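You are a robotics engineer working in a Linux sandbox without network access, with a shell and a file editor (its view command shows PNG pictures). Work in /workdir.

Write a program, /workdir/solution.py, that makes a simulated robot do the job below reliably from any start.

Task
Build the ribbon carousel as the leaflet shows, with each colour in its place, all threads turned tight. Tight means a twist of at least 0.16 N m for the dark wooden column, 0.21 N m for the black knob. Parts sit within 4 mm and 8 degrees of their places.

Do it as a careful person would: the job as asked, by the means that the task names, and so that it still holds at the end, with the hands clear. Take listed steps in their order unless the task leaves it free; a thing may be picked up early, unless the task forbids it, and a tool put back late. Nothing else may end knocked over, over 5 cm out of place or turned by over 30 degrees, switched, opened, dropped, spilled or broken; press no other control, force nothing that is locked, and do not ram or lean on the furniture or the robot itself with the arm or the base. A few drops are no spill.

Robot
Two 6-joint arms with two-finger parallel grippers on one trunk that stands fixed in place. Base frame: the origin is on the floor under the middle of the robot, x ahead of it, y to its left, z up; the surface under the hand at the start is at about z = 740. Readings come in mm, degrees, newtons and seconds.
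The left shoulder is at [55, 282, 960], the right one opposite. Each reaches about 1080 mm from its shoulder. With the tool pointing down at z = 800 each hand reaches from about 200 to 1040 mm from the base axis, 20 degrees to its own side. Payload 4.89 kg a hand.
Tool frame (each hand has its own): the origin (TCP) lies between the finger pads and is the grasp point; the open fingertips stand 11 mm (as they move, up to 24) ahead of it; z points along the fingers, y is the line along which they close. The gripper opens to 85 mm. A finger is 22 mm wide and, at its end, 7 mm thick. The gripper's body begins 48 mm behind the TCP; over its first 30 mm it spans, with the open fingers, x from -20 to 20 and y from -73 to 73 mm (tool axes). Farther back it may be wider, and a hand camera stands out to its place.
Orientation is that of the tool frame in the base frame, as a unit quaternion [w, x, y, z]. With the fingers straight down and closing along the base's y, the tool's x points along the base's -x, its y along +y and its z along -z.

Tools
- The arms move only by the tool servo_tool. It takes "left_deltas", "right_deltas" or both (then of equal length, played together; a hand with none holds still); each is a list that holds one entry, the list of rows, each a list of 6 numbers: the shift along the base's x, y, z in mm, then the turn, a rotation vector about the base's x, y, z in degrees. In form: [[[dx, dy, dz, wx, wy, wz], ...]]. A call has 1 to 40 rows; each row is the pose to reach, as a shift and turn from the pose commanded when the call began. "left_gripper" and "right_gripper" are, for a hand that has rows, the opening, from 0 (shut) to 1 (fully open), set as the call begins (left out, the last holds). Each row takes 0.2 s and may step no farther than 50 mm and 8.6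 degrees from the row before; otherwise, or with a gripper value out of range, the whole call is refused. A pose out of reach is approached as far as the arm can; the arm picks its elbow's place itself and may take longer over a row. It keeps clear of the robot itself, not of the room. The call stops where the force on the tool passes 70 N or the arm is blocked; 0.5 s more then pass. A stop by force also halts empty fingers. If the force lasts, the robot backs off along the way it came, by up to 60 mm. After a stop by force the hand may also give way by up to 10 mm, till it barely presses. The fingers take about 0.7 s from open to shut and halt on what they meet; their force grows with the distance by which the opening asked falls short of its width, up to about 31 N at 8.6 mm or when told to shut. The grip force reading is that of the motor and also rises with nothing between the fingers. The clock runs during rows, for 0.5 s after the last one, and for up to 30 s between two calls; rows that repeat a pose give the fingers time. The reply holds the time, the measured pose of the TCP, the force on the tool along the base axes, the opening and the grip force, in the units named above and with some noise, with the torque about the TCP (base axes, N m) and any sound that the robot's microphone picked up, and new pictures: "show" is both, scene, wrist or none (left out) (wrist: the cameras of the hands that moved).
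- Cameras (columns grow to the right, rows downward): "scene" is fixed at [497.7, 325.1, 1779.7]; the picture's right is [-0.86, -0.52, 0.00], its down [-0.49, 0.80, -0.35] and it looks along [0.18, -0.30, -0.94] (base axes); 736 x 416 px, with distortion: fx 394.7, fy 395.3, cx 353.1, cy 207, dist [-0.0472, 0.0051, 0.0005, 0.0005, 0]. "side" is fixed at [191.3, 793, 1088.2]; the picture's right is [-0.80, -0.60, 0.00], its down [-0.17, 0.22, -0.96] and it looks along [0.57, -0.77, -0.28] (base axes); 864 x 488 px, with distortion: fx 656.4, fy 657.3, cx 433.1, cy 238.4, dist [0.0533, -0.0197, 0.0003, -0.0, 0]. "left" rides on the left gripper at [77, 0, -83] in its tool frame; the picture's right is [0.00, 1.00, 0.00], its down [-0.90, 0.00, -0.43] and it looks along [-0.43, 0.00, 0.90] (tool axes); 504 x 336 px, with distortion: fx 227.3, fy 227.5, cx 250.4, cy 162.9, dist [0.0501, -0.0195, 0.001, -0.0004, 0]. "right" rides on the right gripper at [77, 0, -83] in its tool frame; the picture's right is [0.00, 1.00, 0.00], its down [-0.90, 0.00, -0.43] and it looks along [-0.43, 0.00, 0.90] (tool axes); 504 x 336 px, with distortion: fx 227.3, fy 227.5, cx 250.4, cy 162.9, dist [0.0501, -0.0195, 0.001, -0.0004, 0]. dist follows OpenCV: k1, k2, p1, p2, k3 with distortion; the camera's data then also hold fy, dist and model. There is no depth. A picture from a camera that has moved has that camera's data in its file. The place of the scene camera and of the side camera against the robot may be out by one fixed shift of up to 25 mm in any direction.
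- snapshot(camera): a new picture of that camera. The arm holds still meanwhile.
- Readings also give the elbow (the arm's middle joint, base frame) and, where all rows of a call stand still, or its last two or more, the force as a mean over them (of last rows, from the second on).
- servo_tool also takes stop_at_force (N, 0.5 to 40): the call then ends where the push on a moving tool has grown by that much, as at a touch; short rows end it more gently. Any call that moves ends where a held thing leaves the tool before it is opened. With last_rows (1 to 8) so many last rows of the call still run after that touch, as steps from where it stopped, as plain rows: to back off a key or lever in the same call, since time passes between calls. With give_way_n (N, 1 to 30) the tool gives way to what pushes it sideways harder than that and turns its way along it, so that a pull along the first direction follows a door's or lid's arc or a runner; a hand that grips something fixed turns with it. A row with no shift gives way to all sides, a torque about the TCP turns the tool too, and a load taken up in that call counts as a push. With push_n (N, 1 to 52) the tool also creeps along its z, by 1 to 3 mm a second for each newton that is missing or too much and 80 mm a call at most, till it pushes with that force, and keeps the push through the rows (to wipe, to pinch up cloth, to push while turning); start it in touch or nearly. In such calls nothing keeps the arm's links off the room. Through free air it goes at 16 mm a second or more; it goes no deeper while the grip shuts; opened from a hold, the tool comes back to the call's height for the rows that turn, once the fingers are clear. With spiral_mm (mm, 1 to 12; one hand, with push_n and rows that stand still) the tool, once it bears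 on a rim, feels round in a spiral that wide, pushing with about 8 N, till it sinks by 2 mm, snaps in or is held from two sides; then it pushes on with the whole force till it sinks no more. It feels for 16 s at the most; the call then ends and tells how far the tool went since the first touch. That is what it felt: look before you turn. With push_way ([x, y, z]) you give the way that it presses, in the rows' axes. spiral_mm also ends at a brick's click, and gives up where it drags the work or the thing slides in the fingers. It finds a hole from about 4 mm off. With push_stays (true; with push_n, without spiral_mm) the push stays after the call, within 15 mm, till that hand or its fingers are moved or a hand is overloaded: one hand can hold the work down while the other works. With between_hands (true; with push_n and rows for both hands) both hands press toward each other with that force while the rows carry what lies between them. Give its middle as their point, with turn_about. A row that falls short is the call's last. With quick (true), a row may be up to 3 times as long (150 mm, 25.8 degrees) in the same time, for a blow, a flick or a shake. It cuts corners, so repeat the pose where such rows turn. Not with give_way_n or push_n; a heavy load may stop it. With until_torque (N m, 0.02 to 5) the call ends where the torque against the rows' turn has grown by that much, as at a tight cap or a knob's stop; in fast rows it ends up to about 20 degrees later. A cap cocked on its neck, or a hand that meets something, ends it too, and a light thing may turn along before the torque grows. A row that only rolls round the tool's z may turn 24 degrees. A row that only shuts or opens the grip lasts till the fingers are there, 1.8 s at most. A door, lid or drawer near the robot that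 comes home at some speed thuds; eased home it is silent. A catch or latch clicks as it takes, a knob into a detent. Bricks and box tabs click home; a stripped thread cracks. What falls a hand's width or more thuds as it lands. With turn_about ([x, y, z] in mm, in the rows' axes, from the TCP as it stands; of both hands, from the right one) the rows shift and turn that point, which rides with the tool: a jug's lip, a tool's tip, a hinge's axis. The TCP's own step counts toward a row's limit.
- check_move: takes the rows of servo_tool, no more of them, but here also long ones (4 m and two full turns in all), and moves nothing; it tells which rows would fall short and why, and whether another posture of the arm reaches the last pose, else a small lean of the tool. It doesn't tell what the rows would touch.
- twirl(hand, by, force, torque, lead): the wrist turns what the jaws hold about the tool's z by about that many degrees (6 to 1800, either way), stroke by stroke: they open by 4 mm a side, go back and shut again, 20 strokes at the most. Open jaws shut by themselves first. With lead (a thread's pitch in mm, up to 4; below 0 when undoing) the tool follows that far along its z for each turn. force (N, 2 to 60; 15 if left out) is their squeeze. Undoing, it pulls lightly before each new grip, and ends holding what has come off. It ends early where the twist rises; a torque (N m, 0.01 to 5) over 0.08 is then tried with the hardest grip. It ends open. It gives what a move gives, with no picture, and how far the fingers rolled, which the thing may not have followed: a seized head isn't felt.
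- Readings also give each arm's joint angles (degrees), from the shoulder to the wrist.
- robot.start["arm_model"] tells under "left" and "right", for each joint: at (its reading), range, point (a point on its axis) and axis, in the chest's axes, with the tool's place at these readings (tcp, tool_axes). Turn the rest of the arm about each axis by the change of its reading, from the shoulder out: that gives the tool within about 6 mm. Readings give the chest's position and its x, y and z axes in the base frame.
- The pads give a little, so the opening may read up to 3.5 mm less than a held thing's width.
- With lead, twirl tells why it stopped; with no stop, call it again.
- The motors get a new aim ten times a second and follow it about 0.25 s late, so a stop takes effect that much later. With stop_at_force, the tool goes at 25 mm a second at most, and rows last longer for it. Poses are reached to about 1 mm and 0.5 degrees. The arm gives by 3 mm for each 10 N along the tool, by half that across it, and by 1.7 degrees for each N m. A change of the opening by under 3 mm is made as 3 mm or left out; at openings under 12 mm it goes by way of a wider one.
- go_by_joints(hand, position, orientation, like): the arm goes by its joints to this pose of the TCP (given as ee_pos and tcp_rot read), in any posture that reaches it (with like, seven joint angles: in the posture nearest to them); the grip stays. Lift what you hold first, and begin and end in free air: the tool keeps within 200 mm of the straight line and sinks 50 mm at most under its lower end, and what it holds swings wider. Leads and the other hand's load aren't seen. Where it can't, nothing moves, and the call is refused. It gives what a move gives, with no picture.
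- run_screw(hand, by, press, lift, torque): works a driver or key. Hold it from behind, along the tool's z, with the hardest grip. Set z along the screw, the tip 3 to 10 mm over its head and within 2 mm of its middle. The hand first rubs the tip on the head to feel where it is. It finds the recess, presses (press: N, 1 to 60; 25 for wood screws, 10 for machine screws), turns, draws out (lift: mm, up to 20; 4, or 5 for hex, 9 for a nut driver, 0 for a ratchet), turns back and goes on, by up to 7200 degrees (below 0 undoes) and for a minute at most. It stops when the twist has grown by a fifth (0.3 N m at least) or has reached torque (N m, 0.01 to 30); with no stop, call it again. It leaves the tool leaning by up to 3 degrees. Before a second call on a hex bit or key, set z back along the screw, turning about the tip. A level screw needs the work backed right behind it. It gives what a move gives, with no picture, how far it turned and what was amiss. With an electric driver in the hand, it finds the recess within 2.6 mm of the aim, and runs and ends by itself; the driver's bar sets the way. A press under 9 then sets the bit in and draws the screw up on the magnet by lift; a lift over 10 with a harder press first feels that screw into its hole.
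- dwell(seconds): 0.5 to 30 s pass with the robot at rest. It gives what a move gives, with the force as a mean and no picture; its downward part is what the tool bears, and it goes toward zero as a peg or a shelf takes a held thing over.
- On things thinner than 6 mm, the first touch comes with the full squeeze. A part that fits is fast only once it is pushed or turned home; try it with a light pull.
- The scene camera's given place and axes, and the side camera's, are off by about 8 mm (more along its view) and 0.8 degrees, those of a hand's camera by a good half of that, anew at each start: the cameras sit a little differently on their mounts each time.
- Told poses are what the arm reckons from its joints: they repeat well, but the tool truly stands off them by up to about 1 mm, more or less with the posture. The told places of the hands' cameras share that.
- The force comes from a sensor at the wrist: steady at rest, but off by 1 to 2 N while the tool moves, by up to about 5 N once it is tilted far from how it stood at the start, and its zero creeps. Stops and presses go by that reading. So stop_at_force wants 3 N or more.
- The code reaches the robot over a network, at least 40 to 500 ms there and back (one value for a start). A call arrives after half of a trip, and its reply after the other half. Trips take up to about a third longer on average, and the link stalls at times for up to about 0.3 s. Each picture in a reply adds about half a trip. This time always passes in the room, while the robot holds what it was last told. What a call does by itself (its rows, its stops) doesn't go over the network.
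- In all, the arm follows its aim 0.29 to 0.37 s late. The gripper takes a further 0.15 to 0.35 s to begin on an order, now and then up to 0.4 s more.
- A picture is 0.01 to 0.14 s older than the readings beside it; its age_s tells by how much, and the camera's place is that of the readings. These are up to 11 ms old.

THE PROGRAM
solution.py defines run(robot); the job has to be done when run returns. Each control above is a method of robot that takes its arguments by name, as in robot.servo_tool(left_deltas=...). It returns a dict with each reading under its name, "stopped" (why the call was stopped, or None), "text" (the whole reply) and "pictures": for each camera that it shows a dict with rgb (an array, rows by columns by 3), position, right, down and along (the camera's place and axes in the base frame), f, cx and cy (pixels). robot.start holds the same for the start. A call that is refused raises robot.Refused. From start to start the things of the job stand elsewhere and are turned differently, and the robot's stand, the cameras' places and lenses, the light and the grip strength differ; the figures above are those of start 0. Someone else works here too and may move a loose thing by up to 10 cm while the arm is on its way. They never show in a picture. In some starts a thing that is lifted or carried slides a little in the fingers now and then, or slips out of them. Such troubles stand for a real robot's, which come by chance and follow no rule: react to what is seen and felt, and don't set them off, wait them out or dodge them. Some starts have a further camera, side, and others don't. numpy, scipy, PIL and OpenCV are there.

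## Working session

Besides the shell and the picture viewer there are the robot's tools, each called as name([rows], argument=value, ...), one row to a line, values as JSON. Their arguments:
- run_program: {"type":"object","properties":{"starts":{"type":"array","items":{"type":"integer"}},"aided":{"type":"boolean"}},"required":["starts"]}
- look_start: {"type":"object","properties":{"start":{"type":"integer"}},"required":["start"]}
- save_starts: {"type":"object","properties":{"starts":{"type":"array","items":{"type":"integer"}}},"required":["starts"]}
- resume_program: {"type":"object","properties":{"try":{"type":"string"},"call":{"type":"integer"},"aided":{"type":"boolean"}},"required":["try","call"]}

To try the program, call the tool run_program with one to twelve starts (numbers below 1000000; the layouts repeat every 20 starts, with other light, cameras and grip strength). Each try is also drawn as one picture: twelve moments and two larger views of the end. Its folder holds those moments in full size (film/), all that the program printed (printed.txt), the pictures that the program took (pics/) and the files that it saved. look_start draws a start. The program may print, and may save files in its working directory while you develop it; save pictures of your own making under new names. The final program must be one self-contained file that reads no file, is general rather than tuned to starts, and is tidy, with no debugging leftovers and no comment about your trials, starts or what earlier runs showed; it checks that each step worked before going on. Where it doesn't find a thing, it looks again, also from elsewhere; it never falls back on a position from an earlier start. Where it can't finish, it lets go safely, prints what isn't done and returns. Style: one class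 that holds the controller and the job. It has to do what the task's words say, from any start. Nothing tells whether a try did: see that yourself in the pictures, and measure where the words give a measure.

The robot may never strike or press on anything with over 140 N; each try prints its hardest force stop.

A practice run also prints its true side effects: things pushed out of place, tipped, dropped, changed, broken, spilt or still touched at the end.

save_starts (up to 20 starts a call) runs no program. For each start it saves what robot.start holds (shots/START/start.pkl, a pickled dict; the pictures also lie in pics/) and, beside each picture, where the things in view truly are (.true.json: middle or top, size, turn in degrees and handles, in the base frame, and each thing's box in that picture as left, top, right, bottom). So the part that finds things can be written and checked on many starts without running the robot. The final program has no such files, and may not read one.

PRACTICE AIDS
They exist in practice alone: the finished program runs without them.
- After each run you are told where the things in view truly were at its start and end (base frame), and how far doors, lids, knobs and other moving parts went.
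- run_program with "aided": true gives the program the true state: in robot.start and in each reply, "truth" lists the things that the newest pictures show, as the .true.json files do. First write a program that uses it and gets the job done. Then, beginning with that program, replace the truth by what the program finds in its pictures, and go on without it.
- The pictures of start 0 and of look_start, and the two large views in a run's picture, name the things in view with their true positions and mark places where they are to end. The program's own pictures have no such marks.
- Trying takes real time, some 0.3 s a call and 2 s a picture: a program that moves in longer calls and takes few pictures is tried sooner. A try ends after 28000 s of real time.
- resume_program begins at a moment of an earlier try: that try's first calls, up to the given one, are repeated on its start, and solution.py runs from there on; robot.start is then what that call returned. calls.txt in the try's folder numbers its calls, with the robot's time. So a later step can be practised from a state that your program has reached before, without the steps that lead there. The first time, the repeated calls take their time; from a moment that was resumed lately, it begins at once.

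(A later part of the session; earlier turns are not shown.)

View /workdir/view/scenes0.png

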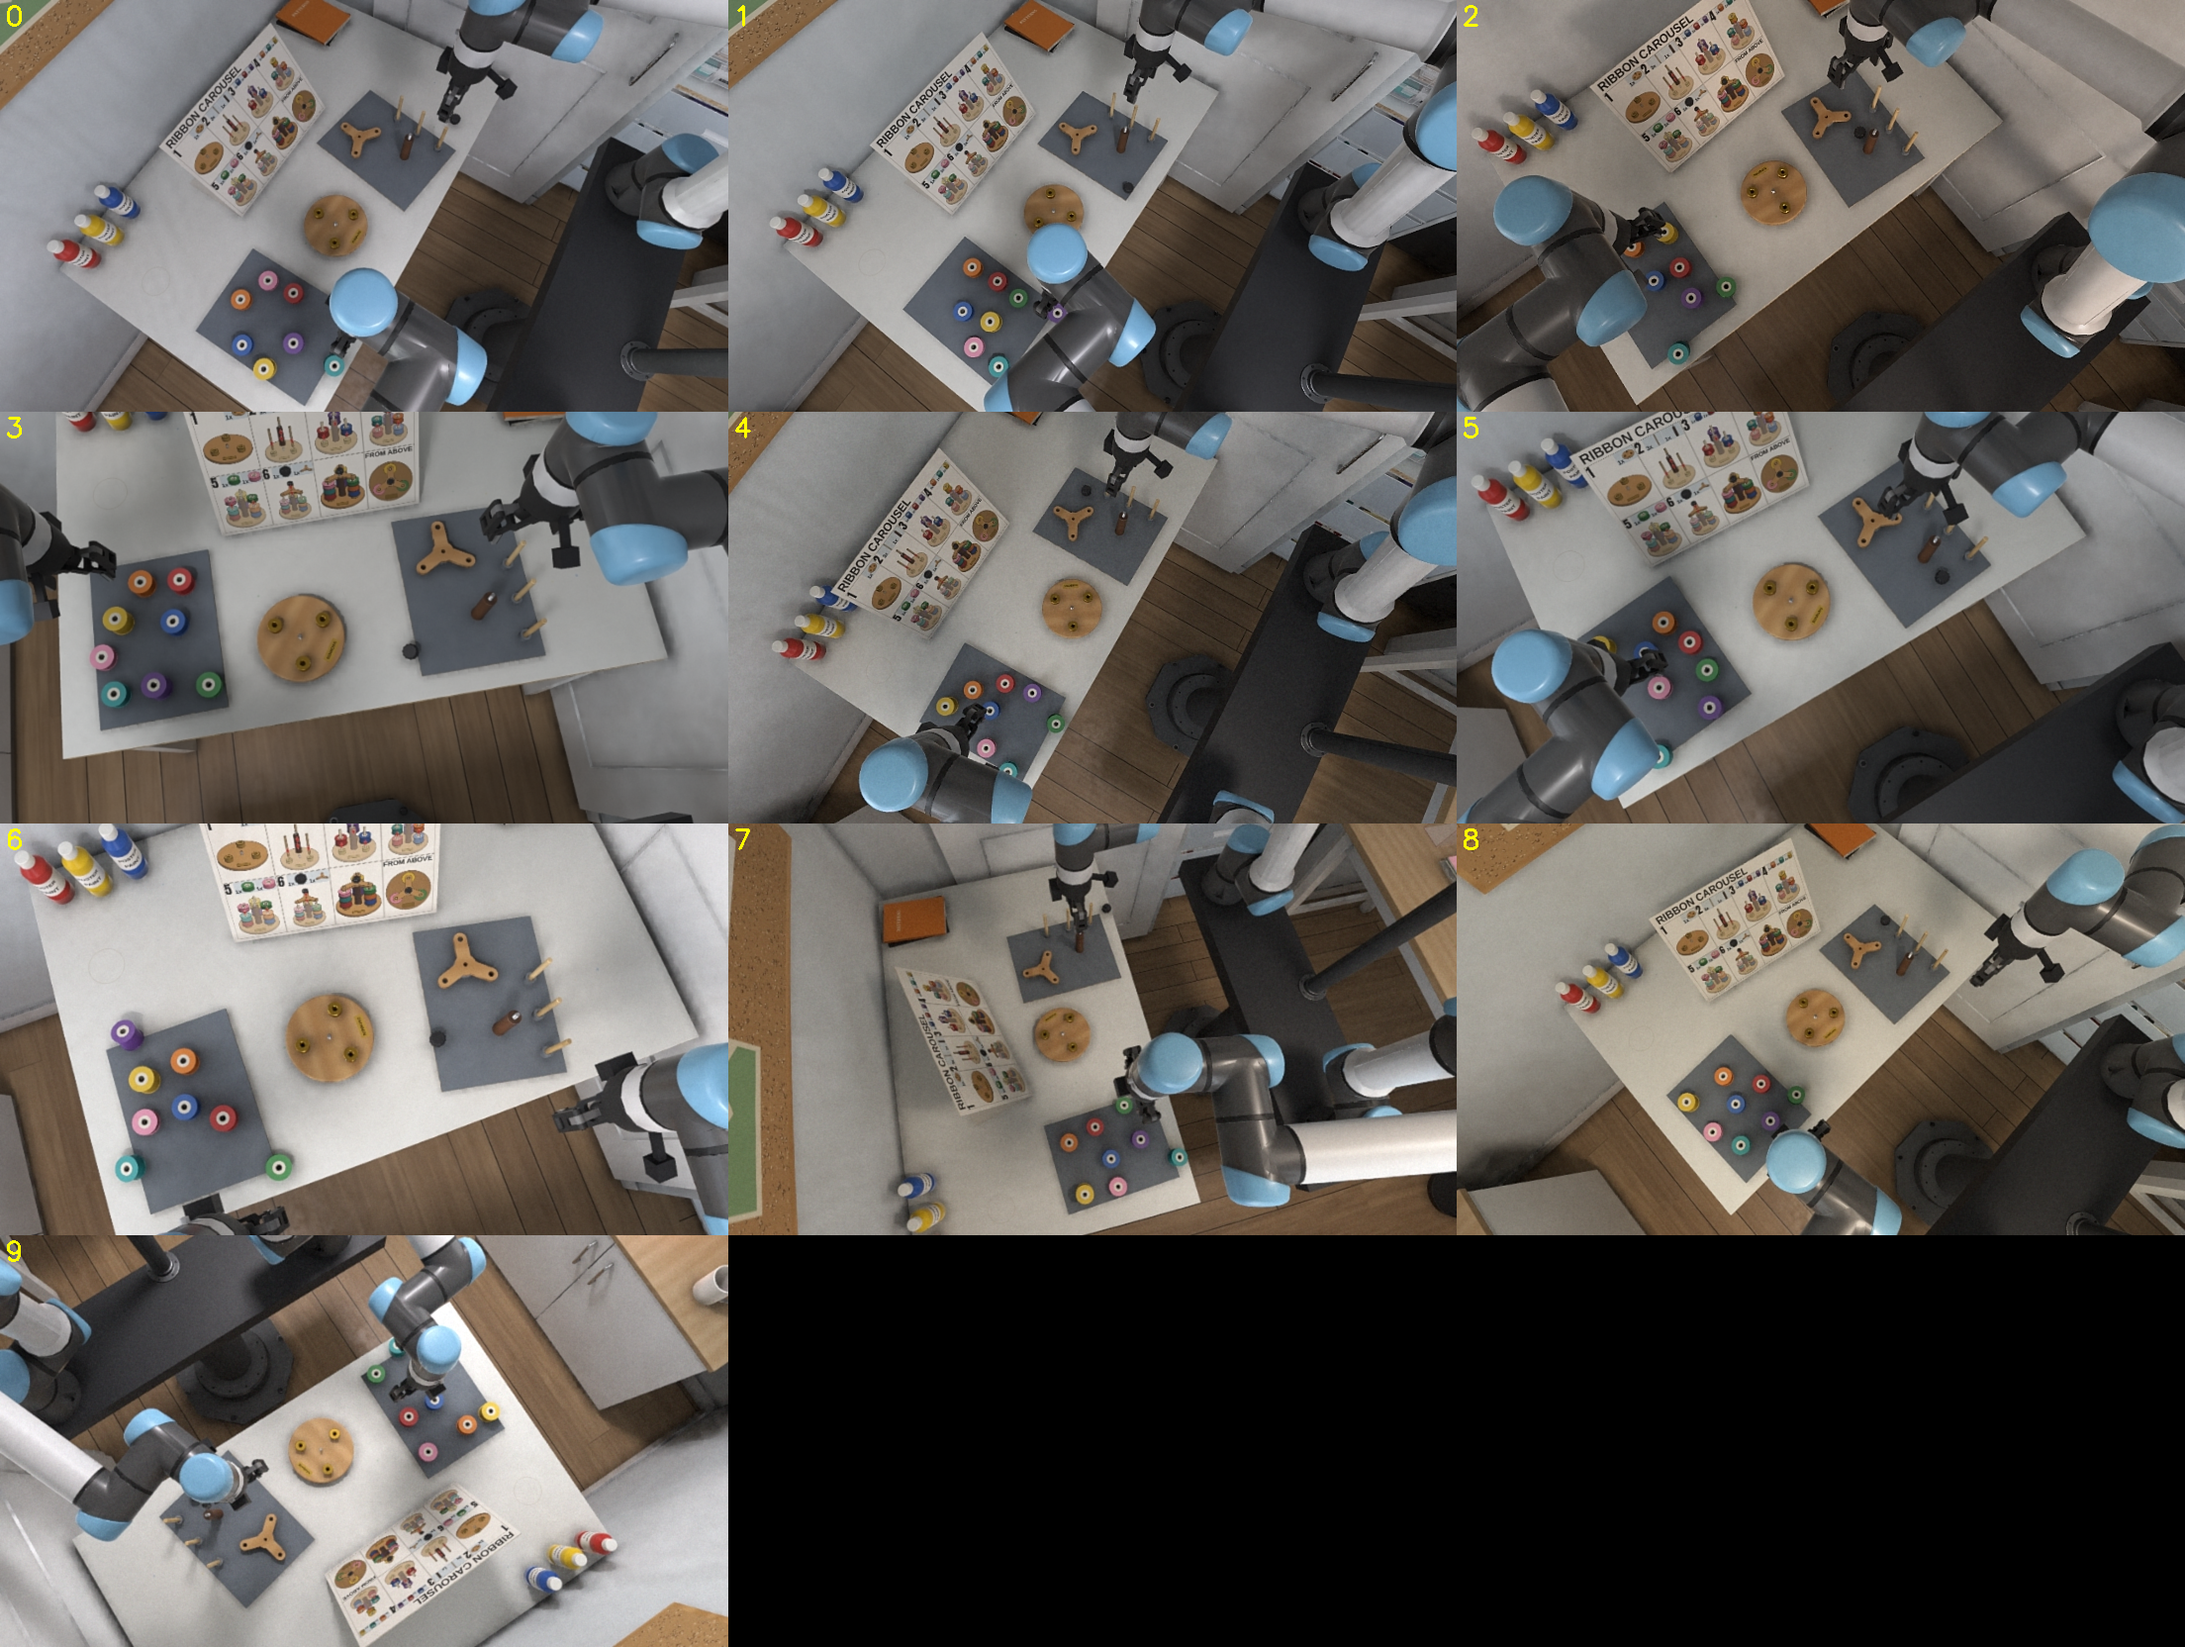

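View /workdir/view/scenes10.png

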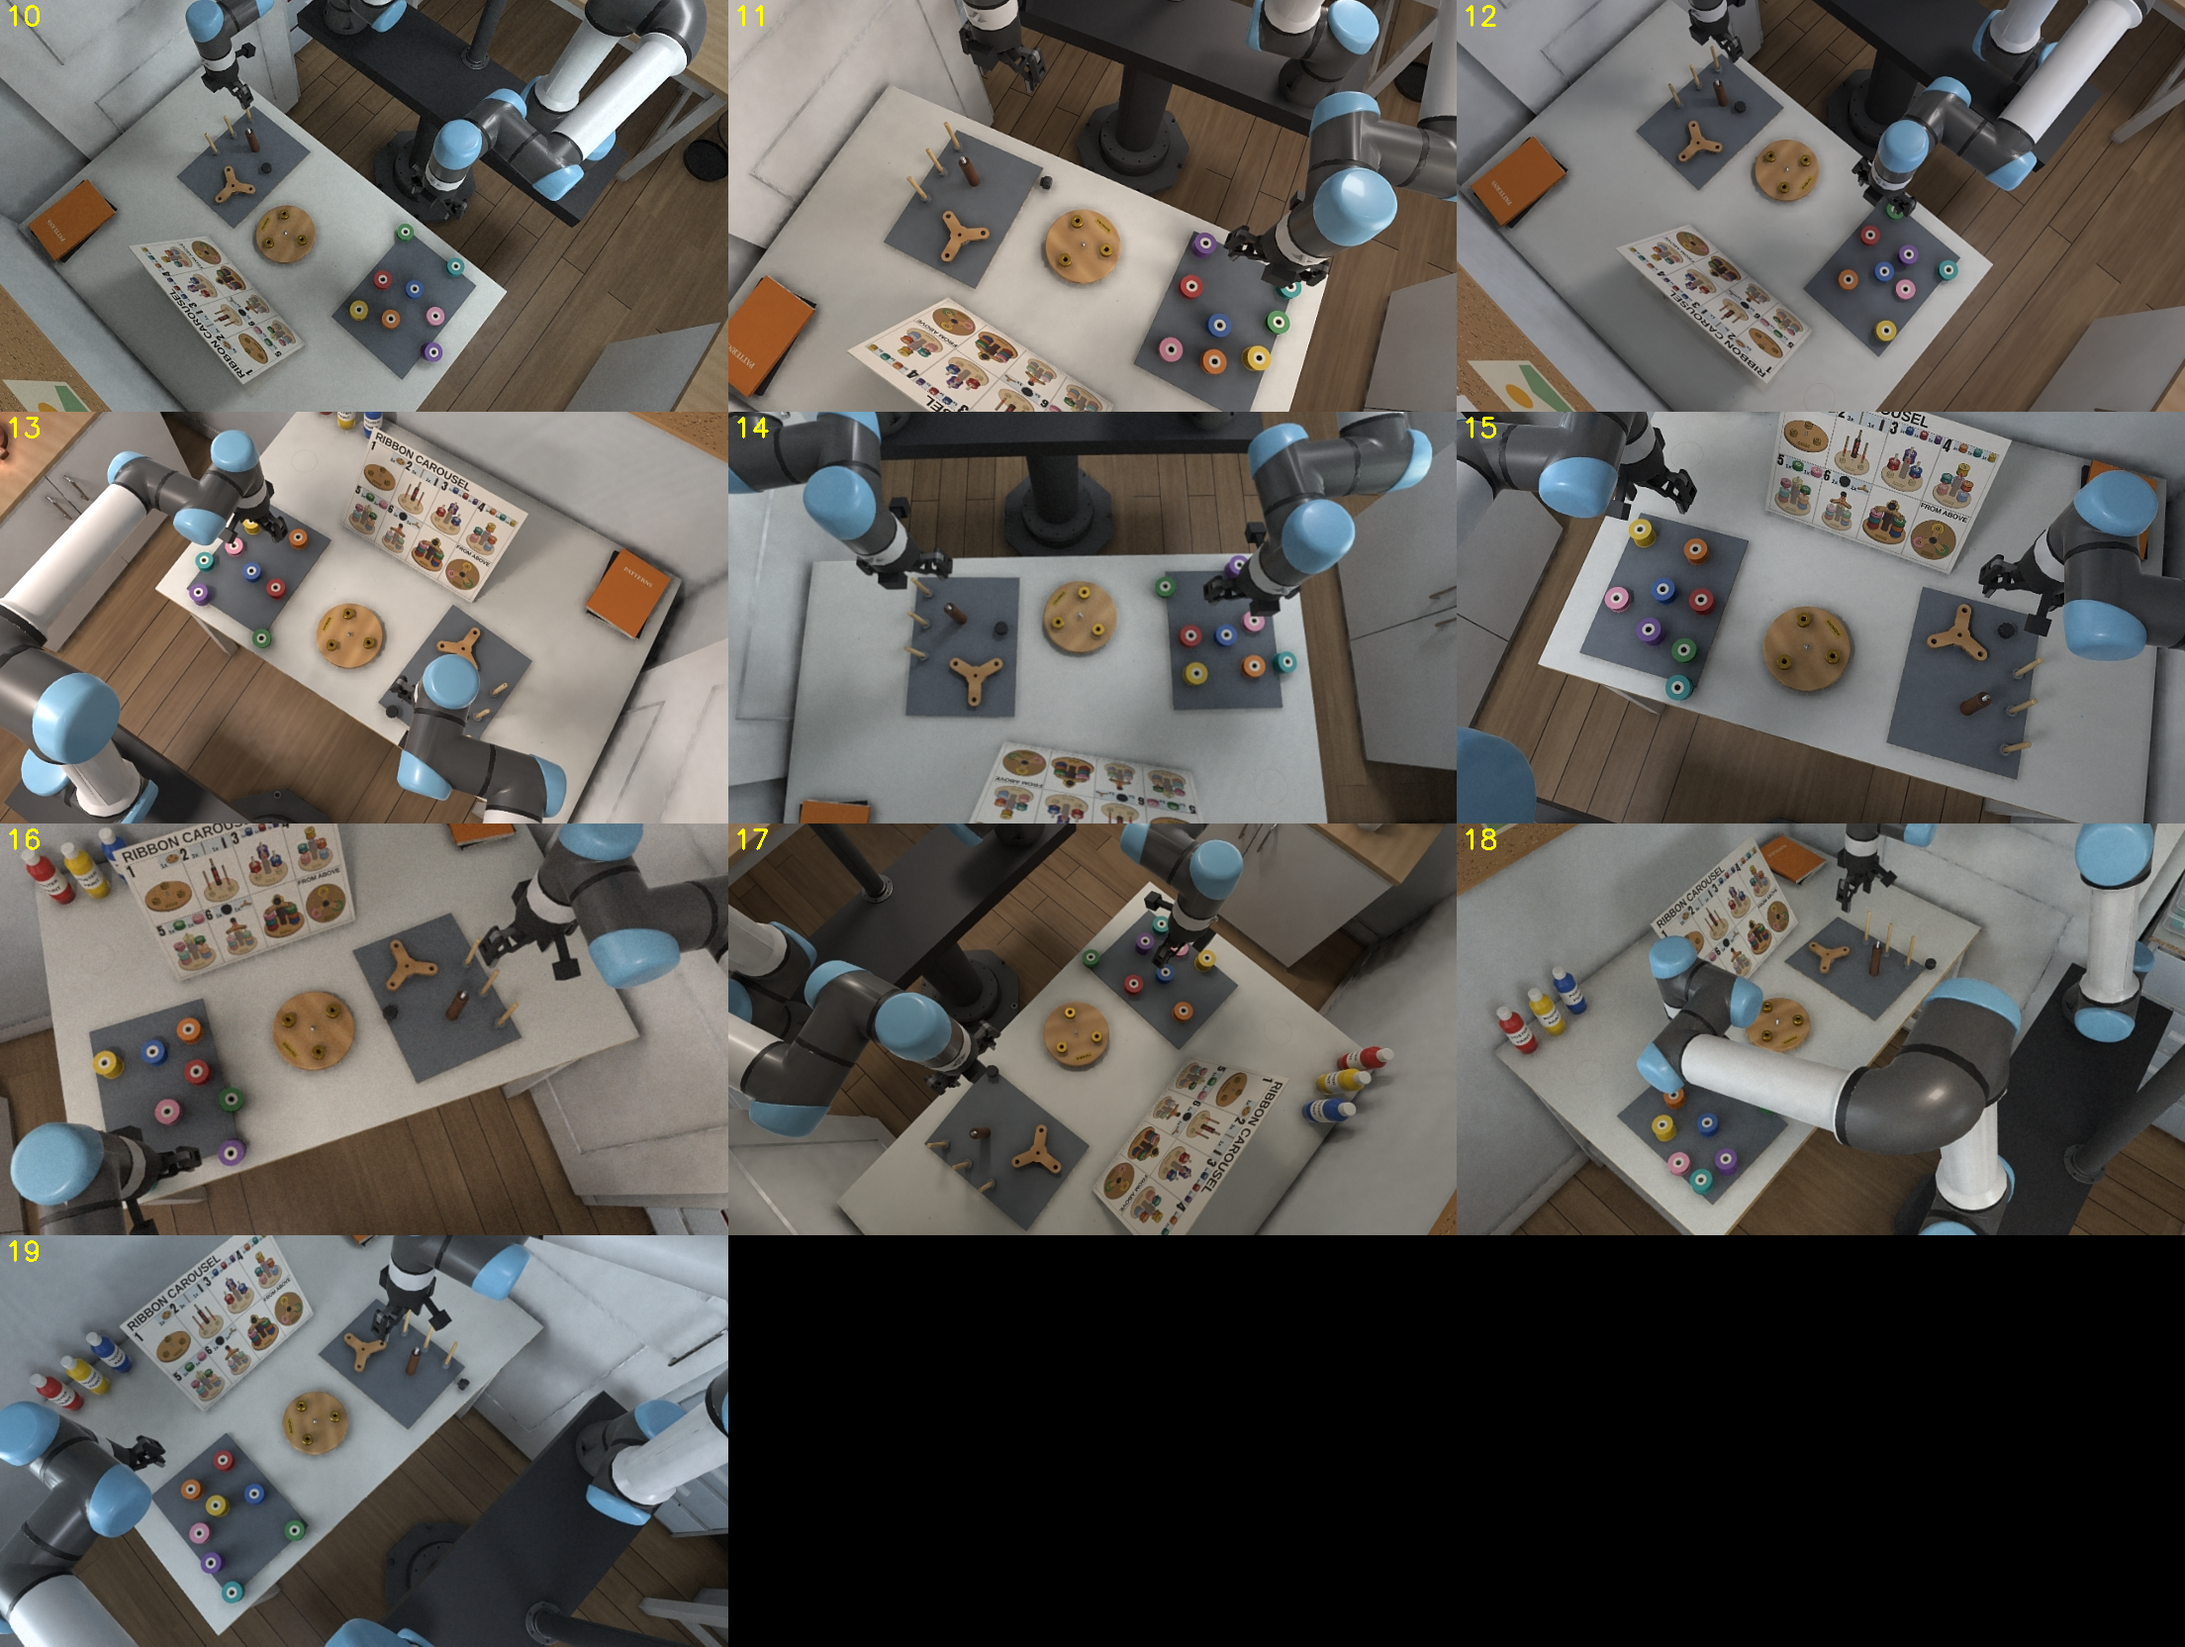

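```bash
cd /workdir; python3 -c "
import cv2,numpy as np
ims=[]
for s in [0,3,7,11,15,19]:
    im=cv2.imread(f'shots/{s}/pics/000_side.png')
    cv2.putText(im,str(s),(5,25),0,0.9,(0,255,255),2); ims.append(im)
cv2.imwrite('view/sides.png',np.vstack([np.hstack(ims[i:i+2]) for i in range(0,6,2)]))
"
```

```text
(no output)
```

View /workdir/view/sides.png

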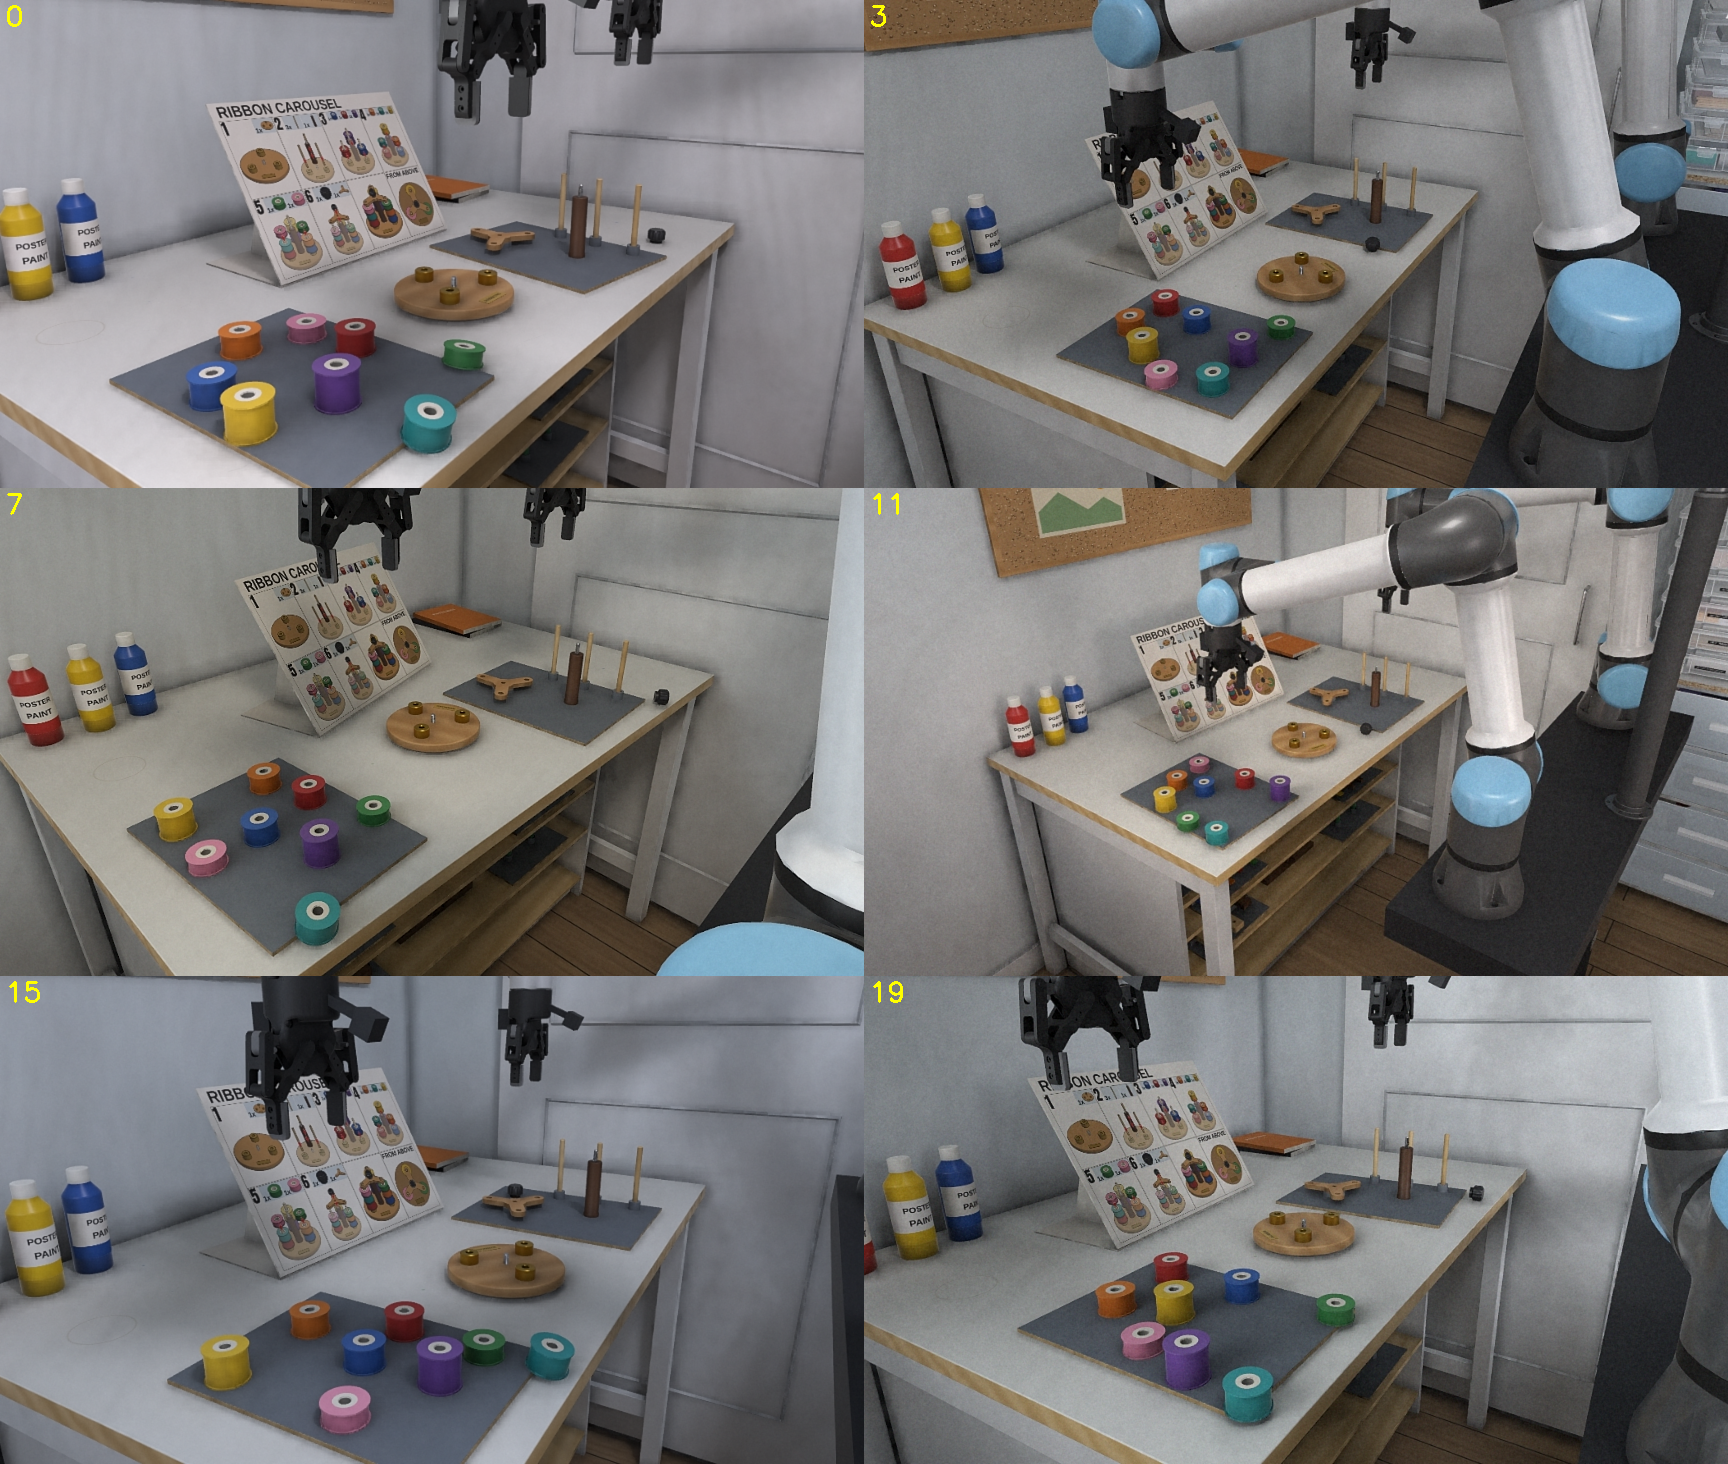

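look_start(start=7)

```text
time_s: 0.0
left_ee_pos: [602.1, 189.6, 1092.2]
left_tcp_rot: [0.0, 0.0, 1.0, 0.0]
left_force: [0.0, 0.0, 0.0]
left_wrist_torque: [0.0, 0.0, 0.0]
left_opening: 85.1
left_finger_force: 0.0
left_joint angles: [9.9, 11.4, 0.0, 84.8, 96.2, 90.0, 9.9]
left_elbow: [142.1, 399.0, 1377.0]
right_ee_pos: [624.9, -252.9, 1071.1]
right_tcp_rot: [0.001, 0.0, 1.0, -0.002]
right_force: [0.0, 0.0, 0.0]
right_wrist_torque: [0.0, 0.0, 0.0]
right_opening: 85.1
right_finger_force: 0.0
right_joint angles: [3.4, 11.8, 0.0, 87.5, 99.3, 90.2, 3.4]
right_elbow: [146.3, -408.2, 1375.9]
chest position: [-0.0, -0.1, 960.0]
chest axes: [[1.0, -0.0004, 0.0], [0.0004, 1.0, 0.0], [0.0, 0.0, 1.0]]
pictures: runs/002_start7/pics/000_scene.png, runs/002_start7/pics/000_right.png, runs/002_start7/pics/000_left.png, runs/002_start7/pics/000_side.png
```

```bash
cd /workdir; cat > dev/base.py <<'E'
import numpy as np, cv2, pickle
from scipy.spatial.transform import Rotation as Rot

DOWN = np.array([[-1., 0, 0], [0, 1, 0], [0, 0, -1]])
def rz(a): return Rot.from_euler('z', a, degrees=True).as_matrix()
def ry(a): return Rot.from_euler('y', a, degrees=True).as_matrix()
def rx(a): return Rot.from_euler('x', a, degrees=True).as_matrix()
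def qmat(q): return Rot.from_quat([q[1], q[2], q[3], q[0]]).as_matrix()

class Dev:
    def __init__(s, robot):
        s.r = robot; s.last = robot.start; s.n = 0; s.log = []
        s.cmd = {h: (np.array(s.last[h + '_ee_pos'], float), qmat(s.last[h + '_tcp_rot'])) for h in ('left', 'right')}
    def pos(s, h): return np.array(s.last[h + '_ee_pos'], float)
    def rot(s, h): return qmat(s.last[h + '_tcp_rot'])
    def move(s, h, p=None, R=None, grip=None, step=40, astep=8, hold=1, **kw):
        p0, R0 = s.cmd[h]
        p = p0 if p is None else np.array(p, float); R = R0 if R is None else R
        d = p - p0; w = Rot.from_matrix(R @ R0.T).as_rotvec(degrees=True)
        n = max(1, int(np.ceil(max(np.linalg.norm(d) / step, np.linalg.norm(w) / astep))))
        rows = [list(np.r_[d, w] * (i + 1) / n) for i in range(n)]
        rows += [rows[-1]] * hold
        a = {h + '_deltas': [rows]}
        if grip is not None: a[h + '_gripper'] = grip
        s.last = s.r.servo_tool(**a, **kw)
        if s.last['stopped']:
            print('stopped', s.last['stopped']); s.cmd[h] = (s.pos(h), s.rot(h))
        else: s.cmd[h] = (p, R)
        return s.last
    def snap(s, cam, tag=''):
        r = s.r.snapshot(camera=cam)
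        pic = r['pictures'][cam]
        s.log.append(dict(tag=tag, cam=cam, pic=pic, reply={k: v for k, v in r.items() if k != 'pictures'}))
        pickle.dump(s.log, open('log.pkl', 'wb'))
        return pic
    def aim(s, h, target, dist, yaw=0, pitch=0):
        """camera looks at target from dist; pitch: tool lean forward"""
        R = rz(yaw) @ ry(-pitch) @ DOWN
        along = R @ np.array([-0.43, 0, 0.9028]); 
        return np.array(target) - along * dist - R @ np.array([77, 0, -83.]), R
E
cat > dev/e1.py <<'E'
def run(robot):
    d = Dev(robot)
    print(robot.start.get('truth'))
    d.move('left', [520, 420, 1080])
    c = np.array([985, 40, 860.])
    for t, dist in (([0,0,0], 300), ([25, 90, 50], 170), ([25, -90, 50], 170), ([-25, -90, -50], 170), ([-25, 90, -50], 170)):
        p, R = d.aim('right', c + t, dist + 40, 0, 25)
        print(p)
        r = d.move('right', p, R)
        print(r['text'])
        d.snap('right', 'leaf')
    print(d.log[-1]['reply'])
E
cat dev/base.py dev/e1.py > solution.py
python3 - <<'E'
import pickle,numpy as np,cv2
d=pickle.load(open('/workdir/shots/0/start.pkl','rb'))
def ray(p,uv):
    K=np.array([[p['f'],0,p['cx']],[0,p['fy'],p['cy']],[0,0,1]])
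    n=cv2.undistortPoints(np.array([[uv]],float),K,p['dist'])[0,0]
    v=p['right']*n[0]+p['down']*n[1]+p['along'];return v/np.linalg.norm(v)
def tri(a,b):
    A=np.zeros((3,3));B=np.zeros(3)
    for c,uv in (('scene',a),('side',b)):
        p=d['pictures'][c];v=ray(p,uv);M=np.eye(3)-np.outer(v,v);A+=M;B+=M@p['position']
    return np.linalg.solve(A,B)
for a,b in (((240,218),(281,283)),((328,110),(444,228)),((162,150),(208,104)),((276,34),(389,93))): print(tri(a,b))
E
```

```text
[938.4905711  183.98732506 748.27982555]
[ 925.62199972 -234.18720233  743.12297277]
[1075.96883506  181.66125597 1005.80935777]
[1053.07388109 -220.18987581 1001.39625938]
```

```bash
cd /workdir; sed -i 's/c = np.array(\[985, 40, 860.\])/c = np.array([995, -20, 870.])/' dev/e1.py; sed -i 's/(\[25, 90, 50\], 170), (\[25, -90, 50\], 170), (\[-25, -90, -50\], 170), (\[-25, 90, -50\], 170)/([25, 100, 50], 150), ([25, -100, 50], 150), ([-30, -100, -60], 150), ([-30, 100, -60], 150)/' dev/e1.py; cat dev/base.py dev/e1.py > solution.py
```

```text
(no output)
```

run_program(starts=[0], aided=true)

```text
start 0: the program ran to its end; ended at 16 s after 11 calls; force stops 0; side effects: none; picture: runs/003_start0/film.png
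truly, at the start (base frame, mm): carousel foot middle [711.0, 71.0, 758.0], turned -91.0 degrees; wooden spindle middle [579.0, -282.0, 807.0], turned -100.0 degrees; wooden spindle middle [653.0, -294.0, 807.0], turned -100.0 degrees; wooden spindle middle [727.0, -307.0, 807.0], turned -100.0 degrees; purple ribbon spool middle [637.0, 382.0, 767.0], turned -96.0 degrees; yellow ribbon spool middle [665.0, 467.0, 765.0], turned -40.0 degrees; red ribbon spool middle [705.0, 283.0, 761.0], turned -90.0 degrees; teal ribbon spool middle [529.0, 375.0, 758.0], turned -135.0 degrees; pink ribbon spool middle [780.0, 290.0, 756.0], turned -53.0 degrees; blue ribbon spool middle [742.0, 451.0, 761.0], turned -8.0 degrees; orange ribbon spool middle [810.0, 365.0, 760.0], turned -90.0 degrees; green ribbon spool middle [586.0, 232.0, 755.0], turned -35.0 degrees; three-armed cover middle [806.0, -193.0, 760.0], turned -100.0 degrees; dark wooden column middle [652.0, -213.0, 808.0], turned -100.0 degrees; black knob middle [578.0, -398.0, 752.0], turned 91.0 degrees; ribbon spool board middle [705.0, 365.0, 743.0], turned -90.0 degrees
truly, at the end (base frame, mm): carousel foot middle [711.0, 71.0, 758.0], turned -91.0 degrees; wooden spindle middle [579.0, -282.0, 807.0], turned -100.0 degrees; wooden spindle middle [653.0, -294.0, 807.0], turned -100.0 degrees; wooden spindle middle [727.0, -307.0, 807.0], turned -100.0 degrees; purple ribbon spool middle [637.0, 382.0, 767.0], turned -96.0 degrees; yellow ribbon spool middle [665.0, 467.0, 765.0], turned -40.0 degrees; red ribbon spool middle [705.0, 283.0, 761.0], turned -90.0 degrees; teal ribbon spool middle [529.0, 375.0, 758.0], turned -135.0 degrees; pink ribbon spool middle [780.0, 290.0, 756.0], turned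 -53.0 degrees; blue ribbon spool middle [742.0, 451.0, 761.0], turned -8.0 degrees; orange ribbon spool middle [810.0, 365.0, 760.0], turned -90.0 degrees; green ribbon spool middle [586.0, 232.0, 755.0], turned -35.0 degrees; three-armed cover middle [806.0, -193.0, 760.0], turned -100.0 degrees; dark wooden column middle [652.0, -213.0, 808.0], turned -100.0 degrees; black knob middle [578.0, -398.0, 752.0], turned 91.0 degrees; ribbon carousel leaflet middle [1039.0, -27.0, 873.0], turned -91.0 degrees
]
chest axes: [[1.0, 0.0001, 0.0], [-0.0001, 1.0, 0.0], [0.0, 0.0, 1.0]]
{'stopped': None, 'text': 'taken', 'taken': '', 'truth': [{'name': 'carousel foot', 'centre': [711.0, 71.0, 758.0], 'size': [172.0, 172.0, 36.0], 'yaw': -91.0, 'tilt': 0, 'foot_top_z': [740.0, 776.0]}, {'name': 'wooden spindle', 'centre': [579.0, -282.0, 807.0], 'size': [10.0, 10.0, 122.0], 'yaw': -100.0, 'tilt': 0, 'foot_top_z': [746.0, 868.0]}, {'name': 'wooden spindle', 'centre': [653.0, -294.0, 807.0], 'size': [10.0, 10.0, 122.0], 'yaw': -100.0, 'tilt': 0, 'foot_top_z': [746.0, 868.0]}, {'name': 'wooden spindle', 'centre': [727.0, -307.0, 807.0], 'size': [10.0, 10.0, 122.0], 'yaw': -100.0, 'tilt': 0, 'foot_top_z': [746.0, 868.0]}, {'name': 'purple ribbon spool', 'centre': [637.0, 382.0, 767.0], 'size': [48.0, 48.0, 42.0], 'yaw': -96.0, 'tilt': 0, 'foot_top_z': [746.0, 788.0]}, {'name': 'yellow ribbon spool', 'centre': [665.0, 467.0, 765.0], 'size': [48.0, 48.0, 38.0], 'yaw': -40.0, 'tilt': 0, 'foot_top_z': [746.0, 784.0]}, {'name': 'red ribbon spool', 'centre': [705.0, 283.0, 761.0], 'size': [48.0, 48.0, 30.0], 'yaw': -90.0, 'tilt': 0, 'foot_top_z': [746.0, 776.0]}, {'name': 'teal ribbon spool', 'centre': [529.0, 375.0, 758.0], 'size': [48.0, 48.0, 28.0], 'yaw': -135.0, 'tilt': 11, 'foot_top_z':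 [738.0, 778.0]}, {'name': 'pink ribbon spool', 'centre': [780.0, 290.0, 756.0], 'size': [48.0, 48.0, 20.0], 'yaw': -53.0, 'tilt': 0, 'foot_top_z': [746.0, 766.0]}, {'name': 'blue ribbon spool', 'centre': [742.0, 451.0, 761.0], 'size': [48.0, 48.0, 30.0], 'yaw': -8.0, 'tilt': 0, 'foot_top_z': [746.0, 776.0]}, {'name': 'orange ribbon spool', 'centre': [810.0, 365.0, 760.0], 'size': [48.0, 48.0, 28.0], 'yaw': -90.0, 'tilt': 0, 'foot_top_z': [746.0, 774.0]}, {'name': 'green ribbon spool', 'centre': [586.0, 232.0, 755.0], 'size': [48.0, 48.0, 20.0], 'yaw': -35.0, 'tilt': 12, 'foot_top_z': [738.0, 771.0]}, {'name': 'three-armed cover', 'centre': [806.0, -193.0, 760.0], 'size': [120.0, 108.0, 9.0], 'yaw': -100.0, 'tilt': 0, 'foot_top_z': [756.0, 765.0]}, {'name': 'dark wooden column', 'centre': [652.0, -213.0, 808.0], 'size': [28.0, 27.0, 125.0], 'yaw': -100.0, 'tilt': 0, 'foot_top_z': [746.0, 871.0]}, {'name': 'black knob', 'centre': [578.0, -398.0, 752.0], 'size': [32.0, 32.0, 25.0], 'yaw': 91.0, 'tilt': 0, 'foot_top_z': [740.0, 765.0]}, {'name': 'ribbon carousel leaflet', 'centre': [1039.0, -27.0, 873.0], 'size': [420.0, 193.0, 265.0], 'yaw': -91.0, 'tilt': 0, 'foot_top_z': [740.0, 1005.0]}]}
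```

```bash
cd /workdir; ls -R runs/003_start0 | head -50; cat runs/003_start0/calls.txt; head -c 200 runs/003_start0/printed.txt; sed -n 2,22p runs/003_start0/printed.txt; python3 -c "
import cv2,pickle,numpy as np
L=pickle.load(open('runs/003_start0/log.pkl','rb'))
ims=[cv2.resize(l['pic']['rgb'][::-1,::-1,::-1],None,fx=2,fy=2,interpolation=cv2.INTER_CUBIC) for l in L]
cv2.imwrite('view/a.png',np.vstack([np.hstack(ims[1:3]),np.hstack([ims[4],ims[3]])]))
"
```

```text
runs/003_start0:
calls.txt
film
film.png
log.pkl
pics
printed.txt
solution.py

runs/003_start0/film:
00_0s.png
01_0s.png
02_5s.png
03_5s.png
04_5s.png
05_10s.png
06_10s.png
07_16s.png
08_16s.png
09_16s.png
10_16s.png
11_16s.png

runs/003_start0/pics:
000_left.json
000_left.png
000_right.json
000_right.png
000_scene.json
000_scene.png
000_side.json
000_side.png
003_right.json
003_right.png
006_right.json
006_right.png
008_right.json
008_right.png
011_right.json
011_right.png
013_right.json
013_right.png
1 1.9 s servo_tool
2 5.0 s servo_tool
3 5.4 s snapshot
4 7.5 s servo_tool
5 7.8 s snapshot
6 10.2 s servo_tool
7 10.5 s snapshot
8 12.6 s servo_tool
9 12.9 s snapshot
10 15.4 s servo_tool
11 15.7 s snapshot
[{'name': 'carousel foot', 'centre': [711.0, 71.0, 758.0], 'size': [172.0, 172.0, 36.0], 'yaw': -91.0, 'tilt': 0, 'foot_top_z': [740.0, 776.0]}, {'name': 'wooden spindle', 'centre': [579.0, -282.0, 80[ 837.63729618  -20.         1043.72425781]
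time_s: 5.0
left_ee_pos: [519.7, 420.2, 1080.3]
left_tcp_rot: [0.001, 0.0, 1.0, 0.0]
left_force: [0.7, 0.3, -0.1]
left_wrist_torque: [-0.03, 0.1, 0.0]
left_opening: 85.1
left_finger_force: 0.0
left_joint angles: [-17.0, -6.5, 0.0, 105.3, 98.9, 90.0, -17.0]
left_elbow: [16.1, 399.1, 1382.0]
right_ee_pos: [837.3, -19.4, 1043.3]
right_tcp_rot: [0.217, 0.0, 0.976, 0.002]
right_force: [0.2, -0.5, 0.5]
right_wrist_torque: [0.06, 0.02, 0.03]
right_opening: 85.1
right_finger_force: 0.1
right_joint angles: [20.8, 43.4, 0.0, 53.4, 120.5, 98.4, 19.0]
right_elbow: [330.0, -310.0, 1269.1]
right joints allow a turn about the tool's z of: [150.0, -190.0]
chest position: [-0.0, -0.0, 959.9]
chest axes: [[1.0, 0.0001, 0.0], [-0.0001, 1.0, 0.0], [0.0, 0.0, 1.0]]
```

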